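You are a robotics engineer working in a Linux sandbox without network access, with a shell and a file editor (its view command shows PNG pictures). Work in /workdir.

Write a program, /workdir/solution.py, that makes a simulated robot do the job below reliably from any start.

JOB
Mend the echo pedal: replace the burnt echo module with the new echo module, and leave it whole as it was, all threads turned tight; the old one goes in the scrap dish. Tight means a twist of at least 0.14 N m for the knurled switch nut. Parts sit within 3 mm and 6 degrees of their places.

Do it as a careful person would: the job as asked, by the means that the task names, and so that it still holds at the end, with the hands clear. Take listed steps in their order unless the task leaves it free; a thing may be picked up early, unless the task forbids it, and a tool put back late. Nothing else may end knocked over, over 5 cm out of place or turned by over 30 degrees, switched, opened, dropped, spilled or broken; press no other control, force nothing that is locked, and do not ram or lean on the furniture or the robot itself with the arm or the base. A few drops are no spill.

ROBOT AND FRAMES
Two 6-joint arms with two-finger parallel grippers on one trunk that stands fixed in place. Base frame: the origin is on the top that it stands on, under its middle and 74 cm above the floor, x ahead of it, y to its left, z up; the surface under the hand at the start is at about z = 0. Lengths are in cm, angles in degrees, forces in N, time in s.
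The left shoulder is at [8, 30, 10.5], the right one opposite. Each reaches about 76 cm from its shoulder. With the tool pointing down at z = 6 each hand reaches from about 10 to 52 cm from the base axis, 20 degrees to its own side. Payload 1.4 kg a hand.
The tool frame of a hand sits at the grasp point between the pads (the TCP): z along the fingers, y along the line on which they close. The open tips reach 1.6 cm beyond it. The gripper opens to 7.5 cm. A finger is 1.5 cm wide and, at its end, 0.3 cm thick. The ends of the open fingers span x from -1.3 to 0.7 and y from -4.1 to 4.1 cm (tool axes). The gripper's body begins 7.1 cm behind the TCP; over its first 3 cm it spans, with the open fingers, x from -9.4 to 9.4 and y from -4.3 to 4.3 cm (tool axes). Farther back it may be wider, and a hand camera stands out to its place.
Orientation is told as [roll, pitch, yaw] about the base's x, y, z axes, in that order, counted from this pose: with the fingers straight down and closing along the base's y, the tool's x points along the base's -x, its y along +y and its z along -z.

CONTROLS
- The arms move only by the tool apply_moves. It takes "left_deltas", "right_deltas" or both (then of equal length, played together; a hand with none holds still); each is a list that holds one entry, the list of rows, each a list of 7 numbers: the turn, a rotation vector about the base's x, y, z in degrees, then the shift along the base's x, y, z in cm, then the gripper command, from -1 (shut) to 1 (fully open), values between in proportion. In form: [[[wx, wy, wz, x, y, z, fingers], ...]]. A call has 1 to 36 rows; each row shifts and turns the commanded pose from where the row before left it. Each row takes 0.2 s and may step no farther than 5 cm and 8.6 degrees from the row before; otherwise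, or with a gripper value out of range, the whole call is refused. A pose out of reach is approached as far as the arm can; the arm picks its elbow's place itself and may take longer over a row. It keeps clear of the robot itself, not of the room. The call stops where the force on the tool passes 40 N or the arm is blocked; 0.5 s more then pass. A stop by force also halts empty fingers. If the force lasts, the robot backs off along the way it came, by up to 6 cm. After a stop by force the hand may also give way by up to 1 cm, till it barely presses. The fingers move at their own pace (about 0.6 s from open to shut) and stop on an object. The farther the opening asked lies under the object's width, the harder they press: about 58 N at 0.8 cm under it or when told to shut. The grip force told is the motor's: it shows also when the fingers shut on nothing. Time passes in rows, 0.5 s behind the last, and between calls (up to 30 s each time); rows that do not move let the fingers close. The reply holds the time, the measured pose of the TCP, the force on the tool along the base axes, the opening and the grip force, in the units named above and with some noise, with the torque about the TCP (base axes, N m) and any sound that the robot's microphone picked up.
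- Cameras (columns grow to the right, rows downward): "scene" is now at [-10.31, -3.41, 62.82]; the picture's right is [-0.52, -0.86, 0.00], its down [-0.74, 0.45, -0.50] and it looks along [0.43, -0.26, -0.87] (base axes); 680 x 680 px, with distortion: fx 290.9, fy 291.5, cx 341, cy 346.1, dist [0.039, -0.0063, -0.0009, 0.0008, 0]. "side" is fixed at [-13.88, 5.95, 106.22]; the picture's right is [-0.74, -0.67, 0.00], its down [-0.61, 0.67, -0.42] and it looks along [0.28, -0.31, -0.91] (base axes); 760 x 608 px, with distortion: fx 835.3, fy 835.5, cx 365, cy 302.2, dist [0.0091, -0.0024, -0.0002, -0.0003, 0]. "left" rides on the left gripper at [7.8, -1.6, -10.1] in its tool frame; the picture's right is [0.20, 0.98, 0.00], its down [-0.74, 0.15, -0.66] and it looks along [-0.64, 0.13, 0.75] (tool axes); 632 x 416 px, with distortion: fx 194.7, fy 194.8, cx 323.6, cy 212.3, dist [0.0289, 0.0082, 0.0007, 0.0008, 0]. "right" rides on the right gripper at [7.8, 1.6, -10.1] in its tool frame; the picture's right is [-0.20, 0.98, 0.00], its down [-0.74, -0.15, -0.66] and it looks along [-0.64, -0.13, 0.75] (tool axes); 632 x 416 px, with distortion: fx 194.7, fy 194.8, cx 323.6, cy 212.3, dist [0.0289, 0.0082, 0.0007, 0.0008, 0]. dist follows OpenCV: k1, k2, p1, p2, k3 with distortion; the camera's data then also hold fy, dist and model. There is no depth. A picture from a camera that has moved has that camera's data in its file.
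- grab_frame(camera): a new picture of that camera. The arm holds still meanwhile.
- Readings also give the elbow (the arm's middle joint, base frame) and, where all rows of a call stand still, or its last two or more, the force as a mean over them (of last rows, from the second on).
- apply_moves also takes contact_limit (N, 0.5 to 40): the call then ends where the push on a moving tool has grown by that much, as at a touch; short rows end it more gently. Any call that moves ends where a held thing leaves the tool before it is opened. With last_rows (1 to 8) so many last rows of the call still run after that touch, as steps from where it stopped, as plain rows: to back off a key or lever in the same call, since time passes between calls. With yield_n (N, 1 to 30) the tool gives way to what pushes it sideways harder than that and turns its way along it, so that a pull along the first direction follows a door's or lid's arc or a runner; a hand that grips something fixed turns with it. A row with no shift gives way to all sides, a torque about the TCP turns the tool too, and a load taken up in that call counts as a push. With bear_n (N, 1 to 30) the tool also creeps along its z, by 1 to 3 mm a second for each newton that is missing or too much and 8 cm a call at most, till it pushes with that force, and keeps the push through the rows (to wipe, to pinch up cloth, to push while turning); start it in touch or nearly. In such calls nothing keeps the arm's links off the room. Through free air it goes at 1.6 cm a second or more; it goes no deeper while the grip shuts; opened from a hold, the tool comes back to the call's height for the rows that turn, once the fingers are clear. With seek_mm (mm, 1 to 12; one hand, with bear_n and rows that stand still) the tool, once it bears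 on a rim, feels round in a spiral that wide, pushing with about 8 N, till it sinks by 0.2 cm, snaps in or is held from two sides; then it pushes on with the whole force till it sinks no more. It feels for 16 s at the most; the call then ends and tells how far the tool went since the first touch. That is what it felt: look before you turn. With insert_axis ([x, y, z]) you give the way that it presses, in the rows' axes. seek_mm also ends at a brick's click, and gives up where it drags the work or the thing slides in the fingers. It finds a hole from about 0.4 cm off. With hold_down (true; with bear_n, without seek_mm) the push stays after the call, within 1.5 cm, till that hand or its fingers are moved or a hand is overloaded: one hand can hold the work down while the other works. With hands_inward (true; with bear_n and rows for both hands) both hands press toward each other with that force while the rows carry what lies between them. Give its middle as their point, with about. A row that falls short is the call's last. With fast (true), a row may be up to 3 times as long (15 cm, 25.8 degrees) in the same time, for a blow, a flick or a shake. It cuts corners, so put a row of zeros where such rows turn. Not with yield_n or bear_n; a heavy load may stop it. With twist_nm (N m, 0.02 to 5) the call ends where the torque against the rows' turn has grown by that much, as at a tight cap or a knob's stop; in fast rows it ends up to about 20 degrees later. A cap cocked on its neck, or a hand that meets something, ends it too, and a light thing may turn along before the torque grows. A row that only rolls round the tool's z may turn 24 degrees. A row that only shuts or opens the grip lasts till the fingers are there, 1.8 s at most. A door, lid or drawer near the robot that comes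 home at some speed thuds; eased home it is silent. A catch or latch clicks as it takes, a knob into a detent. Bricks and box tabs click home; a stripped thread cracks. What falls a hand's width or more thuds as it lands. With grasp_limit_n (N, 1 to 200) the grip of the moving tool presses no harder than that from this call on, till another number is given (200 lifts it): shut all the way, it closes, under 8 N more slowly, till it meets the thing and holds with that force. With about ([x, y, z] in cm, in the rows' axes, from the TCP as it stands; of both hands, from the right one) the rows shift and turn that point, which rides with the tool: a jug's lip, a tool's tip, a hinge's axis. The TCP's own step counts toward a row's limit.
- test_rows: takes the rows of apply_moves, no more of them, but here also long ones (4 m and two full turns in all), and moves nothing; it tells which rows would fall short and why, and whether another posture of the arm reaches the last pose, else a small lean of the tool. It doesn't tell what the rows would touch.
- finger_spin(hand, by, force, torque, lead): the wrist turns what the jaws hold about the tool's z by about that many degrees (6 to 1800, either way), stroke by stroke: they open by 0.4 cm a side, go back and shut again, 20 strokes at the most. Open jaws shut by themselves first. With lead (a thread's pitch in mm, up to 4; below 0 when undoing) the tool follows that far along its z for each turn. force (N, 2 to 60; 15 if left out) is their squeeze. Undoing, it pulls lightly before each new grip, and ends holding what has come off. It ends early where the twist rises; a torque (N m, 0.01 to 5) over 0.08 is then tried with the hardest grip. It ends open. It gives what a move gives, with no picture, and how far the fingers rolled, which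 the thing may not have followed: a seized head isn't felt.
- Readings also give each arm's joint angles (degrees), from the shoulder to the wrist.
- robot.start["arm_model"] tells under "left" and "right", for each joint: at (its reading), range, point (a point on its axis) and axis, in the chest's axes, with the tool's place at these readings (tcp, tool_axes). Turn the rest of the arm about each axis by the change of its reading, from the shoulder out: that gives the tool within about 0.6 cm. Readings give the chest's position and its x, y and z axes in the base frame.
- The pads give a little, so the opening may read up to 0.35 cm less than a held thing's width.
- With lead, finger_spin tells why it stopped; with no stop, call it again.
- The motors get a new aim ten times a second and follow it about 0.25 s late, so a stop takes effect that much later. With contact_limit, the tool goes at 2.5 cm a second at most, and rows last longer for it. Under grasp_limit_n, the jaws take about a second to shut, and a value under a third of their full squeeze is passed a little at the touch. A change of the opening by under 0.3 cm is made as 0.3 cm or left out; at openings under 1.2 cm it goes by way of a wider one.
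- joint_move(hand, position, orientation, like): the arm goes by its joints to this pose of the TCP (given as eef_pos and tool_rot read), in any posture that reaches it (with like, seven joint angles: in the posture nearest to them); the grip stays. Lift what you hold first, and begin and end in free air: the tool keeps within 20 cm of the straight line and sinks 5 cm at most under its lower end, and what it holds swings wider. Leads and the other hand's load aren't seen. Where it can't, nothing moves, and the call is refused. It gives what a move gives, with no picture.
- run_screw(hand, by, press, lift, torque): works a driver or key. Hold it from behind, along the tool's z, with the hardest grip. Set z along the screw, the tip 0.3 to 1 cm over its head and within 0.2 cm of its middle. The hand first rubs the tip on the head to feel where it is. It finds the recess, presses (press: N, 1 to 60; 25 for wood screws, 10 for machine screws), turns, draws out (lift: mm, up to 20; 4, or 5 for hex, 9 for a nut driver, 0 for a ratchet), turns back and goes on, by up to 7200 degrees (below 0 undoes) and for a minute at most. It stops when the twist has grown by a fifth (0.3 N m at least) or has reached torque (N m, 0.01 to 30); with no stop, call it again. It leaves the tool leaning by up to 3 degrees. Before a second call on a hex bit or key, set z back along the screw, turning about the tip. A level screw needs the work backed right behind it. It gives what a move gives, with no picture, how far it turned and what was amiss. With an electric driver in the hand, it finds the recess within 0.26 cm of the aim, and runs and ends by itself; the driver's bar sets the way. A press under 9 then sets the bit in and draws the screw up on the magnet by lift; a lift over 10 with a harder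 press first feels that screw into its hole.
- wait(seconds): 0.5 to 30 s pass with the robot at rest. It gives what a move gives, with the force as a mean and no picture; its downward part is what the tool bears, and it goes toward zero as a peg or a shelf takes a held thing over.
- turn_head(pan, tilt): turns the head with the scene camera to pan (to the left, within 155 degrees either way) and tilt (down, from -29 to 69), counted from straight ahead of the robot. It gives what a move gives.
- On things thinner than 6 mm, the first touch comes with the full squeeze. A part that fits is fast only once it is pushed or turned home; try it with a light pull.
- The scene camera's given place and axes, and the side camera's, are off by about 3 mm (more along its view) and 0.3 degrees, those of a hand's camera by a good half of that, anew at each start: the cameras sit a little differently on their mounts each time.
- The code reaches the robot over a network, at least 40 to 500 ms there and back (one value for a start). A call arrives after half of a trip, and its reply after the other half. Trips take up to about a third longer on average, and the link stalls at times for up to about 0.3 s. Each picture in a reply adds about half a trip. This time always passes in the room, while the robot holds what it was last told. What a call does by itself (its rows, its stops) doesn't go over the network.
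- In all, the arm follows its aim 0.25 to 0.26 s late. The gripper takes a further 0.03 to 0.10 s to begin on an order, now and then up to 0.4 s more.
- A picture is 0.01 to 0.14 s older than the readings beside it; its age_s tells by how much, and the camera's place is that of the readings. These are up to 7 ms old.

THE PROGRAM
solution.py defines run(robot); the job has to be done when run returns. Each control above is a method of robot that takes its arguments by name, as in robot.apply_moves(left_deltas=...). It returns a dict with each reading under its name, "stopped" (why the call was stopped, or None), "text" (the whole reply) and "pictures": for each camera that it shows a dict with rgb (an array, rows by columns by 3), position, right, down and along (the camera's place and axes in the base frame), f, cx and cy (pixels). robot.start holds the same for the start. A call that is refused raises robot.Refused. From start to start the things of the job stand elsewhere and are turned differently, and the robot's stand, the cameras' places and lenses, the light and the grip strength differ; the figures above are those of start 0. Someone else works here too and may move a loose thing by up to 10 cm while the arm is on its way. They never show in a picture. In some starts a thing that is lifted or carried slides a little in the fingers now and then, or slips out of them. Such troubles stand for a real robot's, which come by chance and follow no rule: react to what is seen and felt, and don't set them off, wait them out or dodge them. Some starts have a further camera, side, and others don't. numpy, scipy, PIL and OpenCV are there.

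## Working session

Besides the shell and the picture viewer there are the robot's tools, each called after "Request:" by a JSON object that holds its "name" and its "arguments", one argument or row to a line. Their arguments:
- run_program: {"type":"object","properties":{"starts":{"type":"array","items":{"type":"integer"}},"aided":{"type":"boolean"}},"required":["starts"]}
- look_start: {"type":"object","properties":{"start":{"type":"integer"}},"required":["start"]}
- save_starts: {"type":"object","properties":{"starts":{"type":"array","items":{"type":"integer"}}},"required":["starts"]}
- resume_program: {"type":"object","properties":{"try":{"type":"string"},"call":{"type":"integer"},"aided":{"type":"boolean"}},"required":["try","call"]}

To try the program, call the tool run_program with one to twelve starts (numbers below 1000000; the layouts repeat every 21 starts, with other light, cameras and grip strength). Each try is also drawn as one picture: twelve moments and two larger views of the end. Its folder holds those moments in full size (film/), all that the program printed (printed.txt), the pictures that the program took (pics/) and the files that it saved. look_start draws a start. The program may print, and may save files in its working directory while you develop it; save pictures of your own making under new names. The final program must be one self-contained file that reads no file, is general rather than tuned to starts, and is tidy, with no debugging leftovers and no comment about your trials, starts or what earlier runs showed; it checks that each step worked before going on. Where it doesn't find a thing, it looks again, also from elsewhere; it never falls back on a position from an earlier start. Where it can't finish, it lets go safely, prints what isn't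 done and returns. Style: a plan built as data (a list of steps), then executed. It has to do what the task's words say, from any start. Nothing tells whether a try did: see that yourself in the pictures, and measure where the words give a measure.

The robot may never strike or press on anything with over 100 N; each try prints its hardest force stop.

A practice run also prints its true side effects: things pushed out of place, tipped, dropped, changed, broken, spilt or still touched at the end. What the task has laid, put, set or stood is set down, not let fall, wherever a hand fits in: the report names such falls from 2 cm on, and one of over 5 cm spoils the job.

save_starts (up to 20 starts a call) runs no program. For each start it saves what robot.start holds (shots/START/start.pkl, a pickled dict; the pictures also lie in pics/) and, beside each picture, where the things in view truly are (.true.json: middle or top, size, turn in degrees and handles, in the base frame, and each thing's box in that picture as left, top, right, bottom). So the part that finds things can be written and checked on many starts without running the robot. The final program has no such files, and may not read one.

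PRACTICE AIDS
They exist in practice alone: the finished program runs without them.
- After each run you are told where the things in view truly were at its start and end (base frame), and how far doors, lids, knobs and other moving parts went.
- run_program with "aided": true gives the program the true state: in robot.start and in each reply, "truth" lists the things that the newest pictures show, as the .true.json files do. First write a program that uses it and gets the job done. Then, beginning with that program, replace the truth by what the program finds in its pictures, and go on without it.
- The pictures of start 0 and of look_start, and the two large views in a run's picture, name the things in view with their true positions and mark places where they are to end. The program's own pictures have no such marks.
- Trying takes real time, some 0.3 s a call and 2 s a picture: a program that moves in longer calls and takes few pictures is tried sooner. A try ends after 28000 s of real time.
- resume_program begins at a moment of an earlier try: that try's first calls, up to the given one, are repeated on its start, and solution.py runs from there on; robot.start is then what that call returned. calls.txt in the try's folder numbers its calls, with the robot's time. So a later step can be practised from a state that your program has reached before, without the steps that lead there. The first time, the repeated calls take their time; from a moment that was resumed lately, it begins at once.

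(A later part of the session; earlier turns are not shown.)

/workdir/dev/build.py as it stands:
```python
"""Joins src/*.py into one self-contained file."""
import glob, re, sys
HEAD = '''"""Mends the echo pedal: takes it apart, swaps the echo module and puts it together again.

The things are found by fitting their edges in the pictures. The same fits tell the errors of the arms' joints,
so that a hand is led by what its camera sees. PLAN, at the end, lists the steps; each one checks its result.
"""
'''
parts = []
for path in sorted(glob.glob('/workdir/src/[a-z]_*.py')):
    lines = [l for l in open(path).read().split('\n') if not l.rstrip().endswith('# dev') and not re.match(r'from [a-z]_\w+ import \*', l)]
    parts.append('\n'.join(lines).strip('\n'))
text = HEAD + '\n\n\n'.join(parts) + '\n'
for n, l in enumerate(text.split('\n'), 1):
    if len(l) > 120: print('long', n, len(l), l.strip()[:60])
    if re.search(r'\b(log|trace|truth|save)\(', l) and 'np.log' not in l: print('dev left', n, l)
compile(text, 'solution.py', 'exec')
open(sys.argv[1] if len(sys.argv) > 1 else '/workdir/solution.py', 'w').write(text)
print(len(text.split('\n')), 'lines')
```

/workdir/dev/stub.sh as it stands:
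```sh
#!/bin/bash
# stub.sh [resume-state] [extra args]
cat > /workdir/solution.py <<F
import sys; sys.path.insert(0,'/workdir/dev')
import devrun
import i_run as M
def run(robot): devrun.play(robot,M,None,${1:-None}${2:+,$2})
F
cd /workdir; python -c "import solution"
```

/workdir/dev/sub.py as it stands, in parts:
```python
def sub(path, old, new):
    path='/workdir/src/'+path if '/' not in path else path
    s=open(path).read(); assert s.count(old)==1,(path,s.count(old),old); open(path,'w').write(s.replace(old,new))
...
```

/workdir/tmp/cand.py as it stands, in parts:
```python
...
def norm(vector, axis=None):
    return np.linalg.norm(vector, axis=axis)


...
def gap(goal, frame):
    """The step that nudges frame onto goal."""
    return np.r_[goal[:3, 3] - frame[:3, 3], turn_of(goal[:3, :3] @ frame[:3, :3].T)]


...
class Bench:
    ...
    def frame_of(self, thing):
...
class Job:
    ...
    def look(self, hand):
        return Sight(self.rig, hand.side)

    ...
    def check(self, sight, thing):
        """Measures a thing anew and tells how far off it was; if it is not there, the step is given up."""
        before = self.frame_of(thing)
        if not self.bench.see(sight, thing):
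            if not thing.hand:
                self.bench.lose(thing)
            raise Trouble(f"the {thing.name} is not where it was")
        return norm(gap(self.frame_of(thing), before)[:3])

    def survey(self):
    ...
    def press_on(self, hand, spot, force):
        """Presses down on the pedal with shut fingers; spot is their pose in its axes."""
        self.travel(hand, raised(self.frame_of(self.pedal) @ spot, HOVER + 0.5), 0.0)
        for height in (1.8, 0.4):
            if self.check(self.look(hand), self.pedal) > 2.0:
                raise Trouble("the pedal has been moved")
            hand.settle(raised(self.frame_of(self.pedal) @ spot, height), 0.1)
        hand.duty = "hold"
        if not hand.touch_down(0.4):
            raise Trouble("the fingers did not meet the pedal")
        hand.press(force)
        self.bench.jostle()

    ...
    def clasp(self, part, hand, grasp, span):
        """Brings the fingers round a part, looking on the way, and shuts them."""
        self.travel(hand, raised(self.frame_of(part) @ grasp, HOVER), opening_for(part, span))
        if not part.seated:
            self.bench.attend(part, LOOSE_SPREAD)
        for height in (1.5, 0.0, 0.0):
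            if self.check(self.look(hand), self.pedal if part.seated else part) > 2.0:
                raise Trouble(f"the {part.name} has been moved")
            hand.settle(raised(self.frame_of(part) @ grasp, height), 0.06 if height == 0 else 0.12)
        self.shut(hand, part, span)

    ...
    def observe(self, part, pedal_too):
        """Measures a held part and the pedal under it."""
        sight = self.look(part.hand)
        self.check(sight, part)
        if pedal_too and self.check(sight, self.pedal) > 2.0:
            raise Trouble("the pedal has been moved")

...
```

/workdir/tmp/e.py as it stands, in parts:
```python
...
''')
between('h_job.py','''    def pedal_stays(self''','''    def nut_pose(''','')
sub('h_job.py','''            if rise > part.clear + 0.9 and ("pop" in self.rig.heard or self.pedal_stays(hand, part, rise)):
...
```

```bash
cd /workdir && d=runs/059_start192; n=$(grep -n TROUBLE $d/out.txt | tail -n 1 | cut -d: -f1); sed -n "$((n-16)),$((n+8))p" $d/out.txt | cut -c1-250; echo; grep -h -B1 "TROUBLE.*did not get to its goal" runs/04[6-9]*/out.txt runs/05[0-4]*/out.txt | grep -v "^--" | cut -c1-170 | head -50; for r in 055_start169 055_start174 056_start200; do echo $r; cut -c1-130 runs/$r/printed.txt; done
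```

```text
1115 askew -0.50
1116 leaflet 0.93 227.00 0.78 [43.71 -28.54 -0.13]
1116 spot spares dish ((0.92 169.90 [18.83 0.50 -0.76]))
1116 spot scrap dish ()
1116 STATE 1116 step 15 t 1882.10
1116 == plug_in knob 3 0.45 check_pointer knob 3
1116 best right [68.01 -1.60 0.00] 1.26
1116 route right [5.42 2.42 -0.19 0.17] [0.00 0.00]
1118 measure right knob 3 0.57 52 2.27 [0.84 0.22 0.10 0.08 -0.31 0.41] [0.57 0.53 0.17 0.47 0.64 8.05]
1118 measure right knob 3 0.61 52 0.64 [0.87 0.26 0.02 -0.02 -0.03 0.64] [1.15 1.13 0.17 0.47 0.64 12.83]
1118 pointer 0.72 -58.50 0 0.97
1119    !! apply_moves (right hand out of reach, approached as far as the arm can: row 6 (row 6: the arm would meet the robot's body; short by 0.1 cm and 4.0 degrees))
1120    !! apply_moves (right hand out of reach, approached as far as the arm can: row 1 (row 1: the arm would meet the robot's body; short by 0.1 cm and 4.0 degrees))
1121    !! apply_moves (right hand out of reach, approached as far as the arm can: row 1 (row 1: the arm would meet the robot's body; short by 0.2 cm and 4.0 degrees))
1122    !! apply_moves (right hand out of reach, approached as far as the arm can: row 1 (row 1: the arm would meet the robot's body; short by 0.2 cm and 4.0 degrees))
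1122 settled right [0.97 0.21 -1.04 0.12 -0.75 -40.82] lag [-1.91 0.04 0.38 -0.71 0.47 4.40]
1122 TROUBLE plug_in the right hand did not get to its goal
1124 leaflet 0.96 208.00 0.72 [43.62 -28.60 -0.15]
1124 spot spares dish ((0.89 169.90 [18.81 0.49 -0.71]))
1124 spot scrap dish ()
1124 best right [14.92 5.18 0.00] 0.57
1124 route right [5.70 6.46 0.24 -0.31] [0.00 0.00]
1126 measure right knob 3 0.90 55 0.56 [-0.32 0.14 -0.04 -0.18 0.12 0.81] [0.56 0.57 0.15 0.64 0.58 8.06]
1126 pointer 1.63 0.50 0 0.97
1128 settled right [0.00 -0.07 0.02 -0.27 -0.01 0.08] lag [-1.80 -1.33 1.37 -0.08 -0.13 2.97]

1086 settled right [-1.25 -0.06 -0.17 0.29 2.92 -0.07] lag [-4.00 0.93 4.50 2.53 12.23 0.26]
1086 TROUBLE screw_on the right hand did not get to its goal
762 settled right [0.08 -0.06 -1.42 -0.22 0.03 41.40] lag [0.31 0.82 -0.74 0.01 0.10 -1.88]
762 TROUBLE plug_in the right hand did not get to its goal
497 leftover left 3.00 [-0.07 -1.34 -9.52 1.01 -1.37 -1.85]
497 TROUBLE pull_off the left hand did not get to its goal
144 leftover right 3.00 [0.33 0.14 -4.64 -0.25 0.05 0.03]
144 TROUBLE pull_off the right hand did not get to its goal
153 leftover left 5.00 [1.66 4.18 2.70 16.49 -8.61 -2.35]
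153 TROUBLE pull_off the left hand did not get to its goal
055_start169
check_pointer: the knob 2 is turned by 5 degrees
plug_in: the left hand was stopped in row 3 (right hand): the force on the tool passed its limit at 48 N (the readings are from af
plug_in: the knob 3 is not where it was
The pedal is mended and the burnt module is in the scrap dish.
055_start174
pull_off: the right hand was stopped in row 7 (left hand): the force on the tool passed its limit at 40 N (the readings are from a
The pedal is mended and the burnt module is in the scrap dish.
056_start200
pull_off: the pedal has been moved
plug_in: the left hand did not get to its goal
fit: the cover is not where it was
plug_in: the knob 2 is not where it was
plug_in: the knob 3 is not where it was
plug_in: the knob 3 is not where it was
plug_in: the right hand did not get to its goal
The pedal is mended and the burnt module is in the scrap dish.
```

```bash
cd /workdir && python - <<'E'
import sys; sys.path.insert(0,'dev')
from sub import sub
f='h_job.py'
sub(f,'''        """Measures a thing anew and tells how far off it was; if it is not there, the step is given up."""''',
'''        """Measures a thing anew and tells whether it lies about as was thought; if it is gone, the step is given up."""''')
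sub(f,'''        return norm(gap(self.frame_of(thing), before)[:3])
''','''        step = gap(self.frame_of(thing), before)
        return norm(step[:3]) < 2.0 and abs(step[5]) < 20
''')
sub(f,'''            if self.check(self.look(hand), self.pedal) > 2.0:''','''            if not self.check(self.look(hand), self.pedal):''')
sub(f,'''            if self.check(self.look(hand), self.pedal if part.seated else part) > 2.0:''','''            if not self.check(self.look(hand), self.pedal if part.seated else part):''')
sub(f,'''        if pedal_too and self.check(sight, self.pedal) > 2.0:''','''        if pedal_too and not self.check(sight, self.pedal):''')
E
grep -n "self.check(" src/h_job.py; python dev/build.py tmp/cand.py; grep -n "def gap" -A6 src/a_geo.py; diff tmp/solution_055.py tmp/cand.py
```

```text
143:            if not self.check(self.look(hand), self.pedal):
167:            if not self.check(self.look(hand), self.pedal if part.seated else part):
297:            self.check(self.look(hand), self.pedal)
353:        self.check(sight, self.pedal)
418:        self.check(sight, part)
419:        if pedal_too and not self.check(sight, self.pedal):
427:            self.check(sight, self.pedal)
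2182 lines
90:def gap(goal, frame):
91-    """The step that nudges frame onto goal."""
92-    return np.r_[goal[:3, 3] - frame[:3, 3], turn_of(goal[:3, :3] @ frame[:3, :3].T)]
93-
94-
95-def own_gap(goal, frame):
96-    """The same step in the frame's own axes."""
1260c1260
< IMPOSSIBLE = 30.0
---
> IMPOSSIBLE, MARGIN = 30.0, 4.0
1311c1311
<     def strain(self, hand, tools, width, without=()):
---
>     def strain(self, hand, tools, width, without=(), margin=MARGIN):
1316c1316
<         return (2 * crowding(hand.link.freedom(hand.aim(tools)) - 4, 6) + 2 * crowding(bulky.min(-1) - 0.5, 0.7)
---
>         return (2 * crowding(hand.link.freedom(hand.aim(tools)) - margin, 6) + 2 * crowding(bulky.min(-1) - 0.5, 0.7)
1326c1326
<     def grasp_strain(self, hand, part, frames, yaw, pitch, along):
---
>     def grasp_strain(self, hand, part, frames, yaw, pitch, along, margin=MARGIN):
1330,1331c1330,1331
<             cost = cost + self.strain(hand, frame @ grasp, opening_for(part, span), [part])
<             cost = cost + crowding(hand.link.freedom(hand.aim(raised(frame @ grasp, 3 + part.clear))) - 4, 4)
---
>             cost = cost + self.strain(hand, frame @ grasp, opening_for(part, span), [part], margin)
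>             cost = cost + crowding(hand.link.freedom(hand.aim(raised(frame @ grasp, 3 + part.clear))) - margin, 4)
1341c1341,1342
<         """The same for taking a part from where it is to some vacant place."""
---
>         """The same for taking a part from where it is to some vacant place; for a loose one that lies at the edge
>         of the reach, with ever less margin."""
1346c1347,1348
<             return self.grasp_strain(hand, part, [frame, places[rank.astype(int)]], *grasp) + costs[rank.astype(int)]
---
>             rank = rank.astype(int)
>             return self.grasp_strain(hand, part, [frame, places[rank]], *grasp, margin) + costs[rank]
1348,1349c1350,1354
<         hand, choice = self.best_hand(cost, (0, -180, -35, -reach), (len(costs) - 1, 180, 35, reach), 800)
<         return hand and (hand, *grasp_of(part, *choice[1:]))
---
>         for margin in [MARGIN] if part.seated else np.linspace(MARGIN, -MARGIN / 2, 4):
>             hand, choice = self.best_hand(cost, (0, -180, -35, -reach), (len(costs) - 1, 180, 35, reach), 800)
>             if hand:
>                 return hand, *grasp_of(part, *choice[1:])
>         return None
1364,1365c1369,1370
<         return (self.strain(holder, raised(hold, 0.45), 0.3) + 5 * crowding(apart, 0.9) + 2 * crowding(freedom - 4, 5)
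<                 + (np.hypot(lean_x, lean_y) / 35) ** 4 + (y / 2) ** 4), hold
---
>         return (self.strain(holder, raised(hold, 0.45), 0.3) + 5 * crowding(apart, 0.9)
>                 + 2 * crowding(freedom - MARGIN, 5) + (np.hypot(lean_x, lean_y) / 35) ** 4 + (y / 2) ** 4), hold
1431c1436
<                     + sum(crowding(hand.link.freedom(aim) - 4, 4) for aim in aims))
---
>                     + sum(crowding(hand.link.freedom(aim) - MARGIN, 4) for aim in aims))
1496c1501
<                  + crowding(hand.link.freedom(hand.aim(raised(tools, 4))) - 4, 4))
---
>                  + crowding(hand.link.freedom(hand.aim(raised(tools, 4))) - MARGIN, 4))
1632c1637
<         """Measures a thing anew and tells how far off it was; if it is not there, the step is given up."""
---
>         """Measures a thing anew and tells whether it lies about as was thought; if it is gone, the step is given up."""
1638c1643,1644
<         return norm(gap(self.frame_of(thing), before)[:3])
---
>         step = gap(self.frame_of(thing), before)
>         return norm(step[:3]) < 2.0 and abs(step[5]) < 20
1686c1692
<             if self.check(self.look(hand), self.pedal) > 2.0:
---
>             if not self.check(self.look(hand), self.pedal):
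1709c1715
<             if self.check(self.look(hand), self.pedal if part.seated else part) > 2.0:
---
>             if not self.check(self.look(hand), self.pedal if part.seated else part):
1955c1961
<         if pedal_too and self.check(sight, self.pedal) > 2.0:
---
>         if pedal_too and not self.check(sight, self.pedal):
```

```bash
cd /workdir && bash dev/stub.sh "'/workdir/runs/058_start192/state982.pkl'"
```

```text
(no output)
```

Request:
{"name": "resume_program", "arguments": {
  "try": "058_start192",
  "call": 982,
  "aided": true
}}

```text
start 192: the program ran to its end; ended at 2030 s after 207 calls; force stops 0; side effects: none; picture: runs/060_start192/film.png
truly, at the start (base frame, cm): echo pedal base middle [23.1, -16.6, 2.7], turned -70.0 degrees; echo pedal cover middle [23.1, -16.6, 2.2], turned -70.0 degrees; new echo module middle [18.5, 0.1, 1.3], turned -96.0 degrees; knurled switch nut middle [25.2, -22.6, 4.1], turned -70.0 degrees; pedal knob middle [21.0, -10.8, 4.6], turned -70.0 degrees; pedal knob middle [22.1, -13.8, 4.6], turned -70.0 degrees; pedal knob middle [23.2, -16.8, 4.6], turned -70.0 degrees; patch lead middle [34.7, 30.9, 0.7]; power plug middle [46.7, 28.8, 0.9], turned -90.0 degrees; echo pedal leaflet middle [43.5, -28.9, 13.3], turned -80.0 degrees; power plug middle [46.7, 32.8, 0.9], turned -90.0 degrees; power plug middle [46.7, 25.6, 0.9], turned -90.0 degrees; patch lead middle [34.7, 23.7, 0.7]; power plug middle [46.7, 36.0, 0.9], turned -90.0 degrees; patch lead tray middle [31.2, 30.8, 0.5], turned -90.0 degrees; patch lead middle [34.7, 38.1, 0.7]
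truly, at the end (base frame, cm): echo pedal base middle [23.4, -16.9, 2.7], turned -68.0 degrees; echo pedal cover middle [23.4, -16.8, 2.1], turned -68.0 degrees; knurled switch nut middle [25.8, -22.8, 4.1], turned -41.0 degrees; pedal knob middle [21.0, -11.2, 4.6], turned -67.0 degrees; pedal knob middle [22.3, -14.1, 4.6], turned -69.0 degrees; pedal knob middle [23.5, -17.1, 4.6], turned -66.0 degrees; burnt echo module middle [14.3, -45.9, 1.3], turned 30.0 degrees; scrap dish top [14.4, -45.7, 0.4], turned -74.0 degrees; scrap dish middle [14.4, -45.7, 0.7], turned -74.0 degrees; patch plug middle [24.8, 40.0, 1.1], turned -90.0 degrees; patch plug middle [24.8, 36.0, 1.1], turned -90.0 degrees; patch plug middle [24.8, 32.8, 1.1], turned -90.0 degrees; patch lead middle [34.7, 38.1, 0.7]; patch plug middle [24.8, 28.8, 1.1], turned -90.0 degrees; patch lead tray middle [31.2, 30.8, 0.5], turned -90.0 degrees; patch plug middle [24.8, 25.6, 1.1], turned -90.0 degrees
plug_in: the knob 1 has been moved
plug_in: the knob 2 has been moved
plug_in: the knob 3 has been moved
done 2029.3
```

```bash
cd /workdir && python dev/build.py && python -c "import solution"; d=$(ls -d runs/*_start192 | tail -n 1); echo $d; grep "TROUBLE\|best\|!!\|shut\|askew" $d/out.txt | cut -c1-170 | head -50
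```

```text
2182 lines
runs/060_start192
982 best right [61.14 10.89 0.00] 94.26
982 best right [27.00 61.11 10.69 0.00] 96.69
982 best right [40.46 61.34 13.64 0.00] 5.53
984 TROUBLE plug_in the knob 1 has been moved
986 best right [129.70 9.38 0.00] 94.26
986 best right [33.65 130.46 9.14 0.00] 96.23
986 best right [27.45 131.35 12.52 0.00] 7.33
1000 shut knob 1 1.57 1.70
1011 best right [116.66 -3.99 0.00] 0.71
1020 shut knob 1 1.54 1.70
1046 best right [1.50 0.76 44.16] 0.16
1058    !! apply_moves (heard: snap)
1063 askew 0.25
1064 best right [140.33 -7.10 0.00] 0.43
1066 TROUBLE plug_in the knob 2 has been moved
1068 best right [57.94 -5.58 0.00] 0.45
1081 shut knob 2 1.57 1.70
1110 best right [1.24 0.51 45.11] 0.16
1120    !! apply_moves (heard: snap)
1125 askew -1.75
1126 best right [68.46 -2.60 0.00] 1.25
1129 TROUBLE plug_in the knob 3 has been moved
1131 best right [17.19 4.50 0.00] 0.56
1144 shut knob 3 1.54 1.70
1169 best right [1.67 0.12 47.42] 0.14
1180    !! apply_moves (heard: snap)
1185 askew 1.75
```

```bash
cd /workdir && cp solution.py tmp/solution_061.py && rm -rf tmp/src_061 && cp -r src tmp/src_061 && grep -c "" solution.py && grep -n "^import\|^from\|open(\|# dev" solution.py; cat dev/chk.py | head -40
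```

```text
2181
6:import re
7:from contextlib import suppress
9:import cv2
10:import numpy as np
11:from scipy.spatial import ConvexHull
12:from scipy.spatial.transform import Rotation
from ex3 import *
import json,glob
S={}
TR={}
for n in range(40):
    t={}
    for f in glob.glob(f'/workdir/shots/{n}/pics/*.true.json'):
        j=json.load(open(f)); j=j if isinstance(j,list) else j.get('things',j)
        for x in j: t.setdefault(x['name'],x)
    TR[n]=t
pickle.dump(TR,open('/workdir/tmp/truth.pkl','wb'))
print(TR[8]['echo pedal leaflet'] if 'echo pedal leaflet' in TR[8] else TR[8].keys(), [n for n in TR if 'echo pedal leaflet' in TR[n]])
for n in range(40):
    st=pickle.load(open(f'/workdir/shots/{n}/start.pkl','rb')); t=TR[n]
    for cam in ('scene',):
        v=View(st['pictures'][cam]); L=np.log(cv2.GaussianBlur(v.rgb.astype('f'),(0,0),1)+6); C=np.dstack([L[...,0]-L[...,1],L[...,2]-L[...,1],L[...,1]])
        at=lambda p:v.sample(v.project(carry(inv(v.frame),np.array(p,float).reshape(1,-1,3))),C)[0]
        g=at(np.array([(x,y,0) for x in range(8,30) for y in range(-30,30)])); g=g[(g[:,0]>0.05)&(g[:,1]<-0.15)]; tab=np.median(g,0)
        S.setdefault('table',[]).append(tab); k=g[norm(g[:,:2]-tab[:2],1)<0.15]; S.setdefault('tab sd',[]).append(k.std(0))
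        def add(name,key,pts):
            if key in t and 'yaw' in t[key]:
                c=t[key].get('centre',t[key].get('top')); S.setdefault(name,[]).append(np.median(at(carry(flat(c[0],c[1],0,t[key]['yaw']),pts)),0)-tab)
        add('teal','echo pedal cover',[(x,y,3.7) for x in(-7.5,2,6,7) for y in(-2.2,2.2)])
        add('knob','echo pedal cover',[(x,-0.2,5.3) for x in KX])
        add('orange','new echo module',[(x,y,2.2) for x in(-.75,.75) for y in(-.7,0,.7)])
        add('red','scrap dish',[(x,y,.4) for x in(-3,0,3) for y in(-2,0,1)])
        add('blue','spares dish',[(x,y,.4) for x in(-3,3) for y in(-2,0,1)])
for k,a in S.items(): print(k,len(a),np.percentile(a,[5,25,50,75,95],0).T.round(2).tolist())
```

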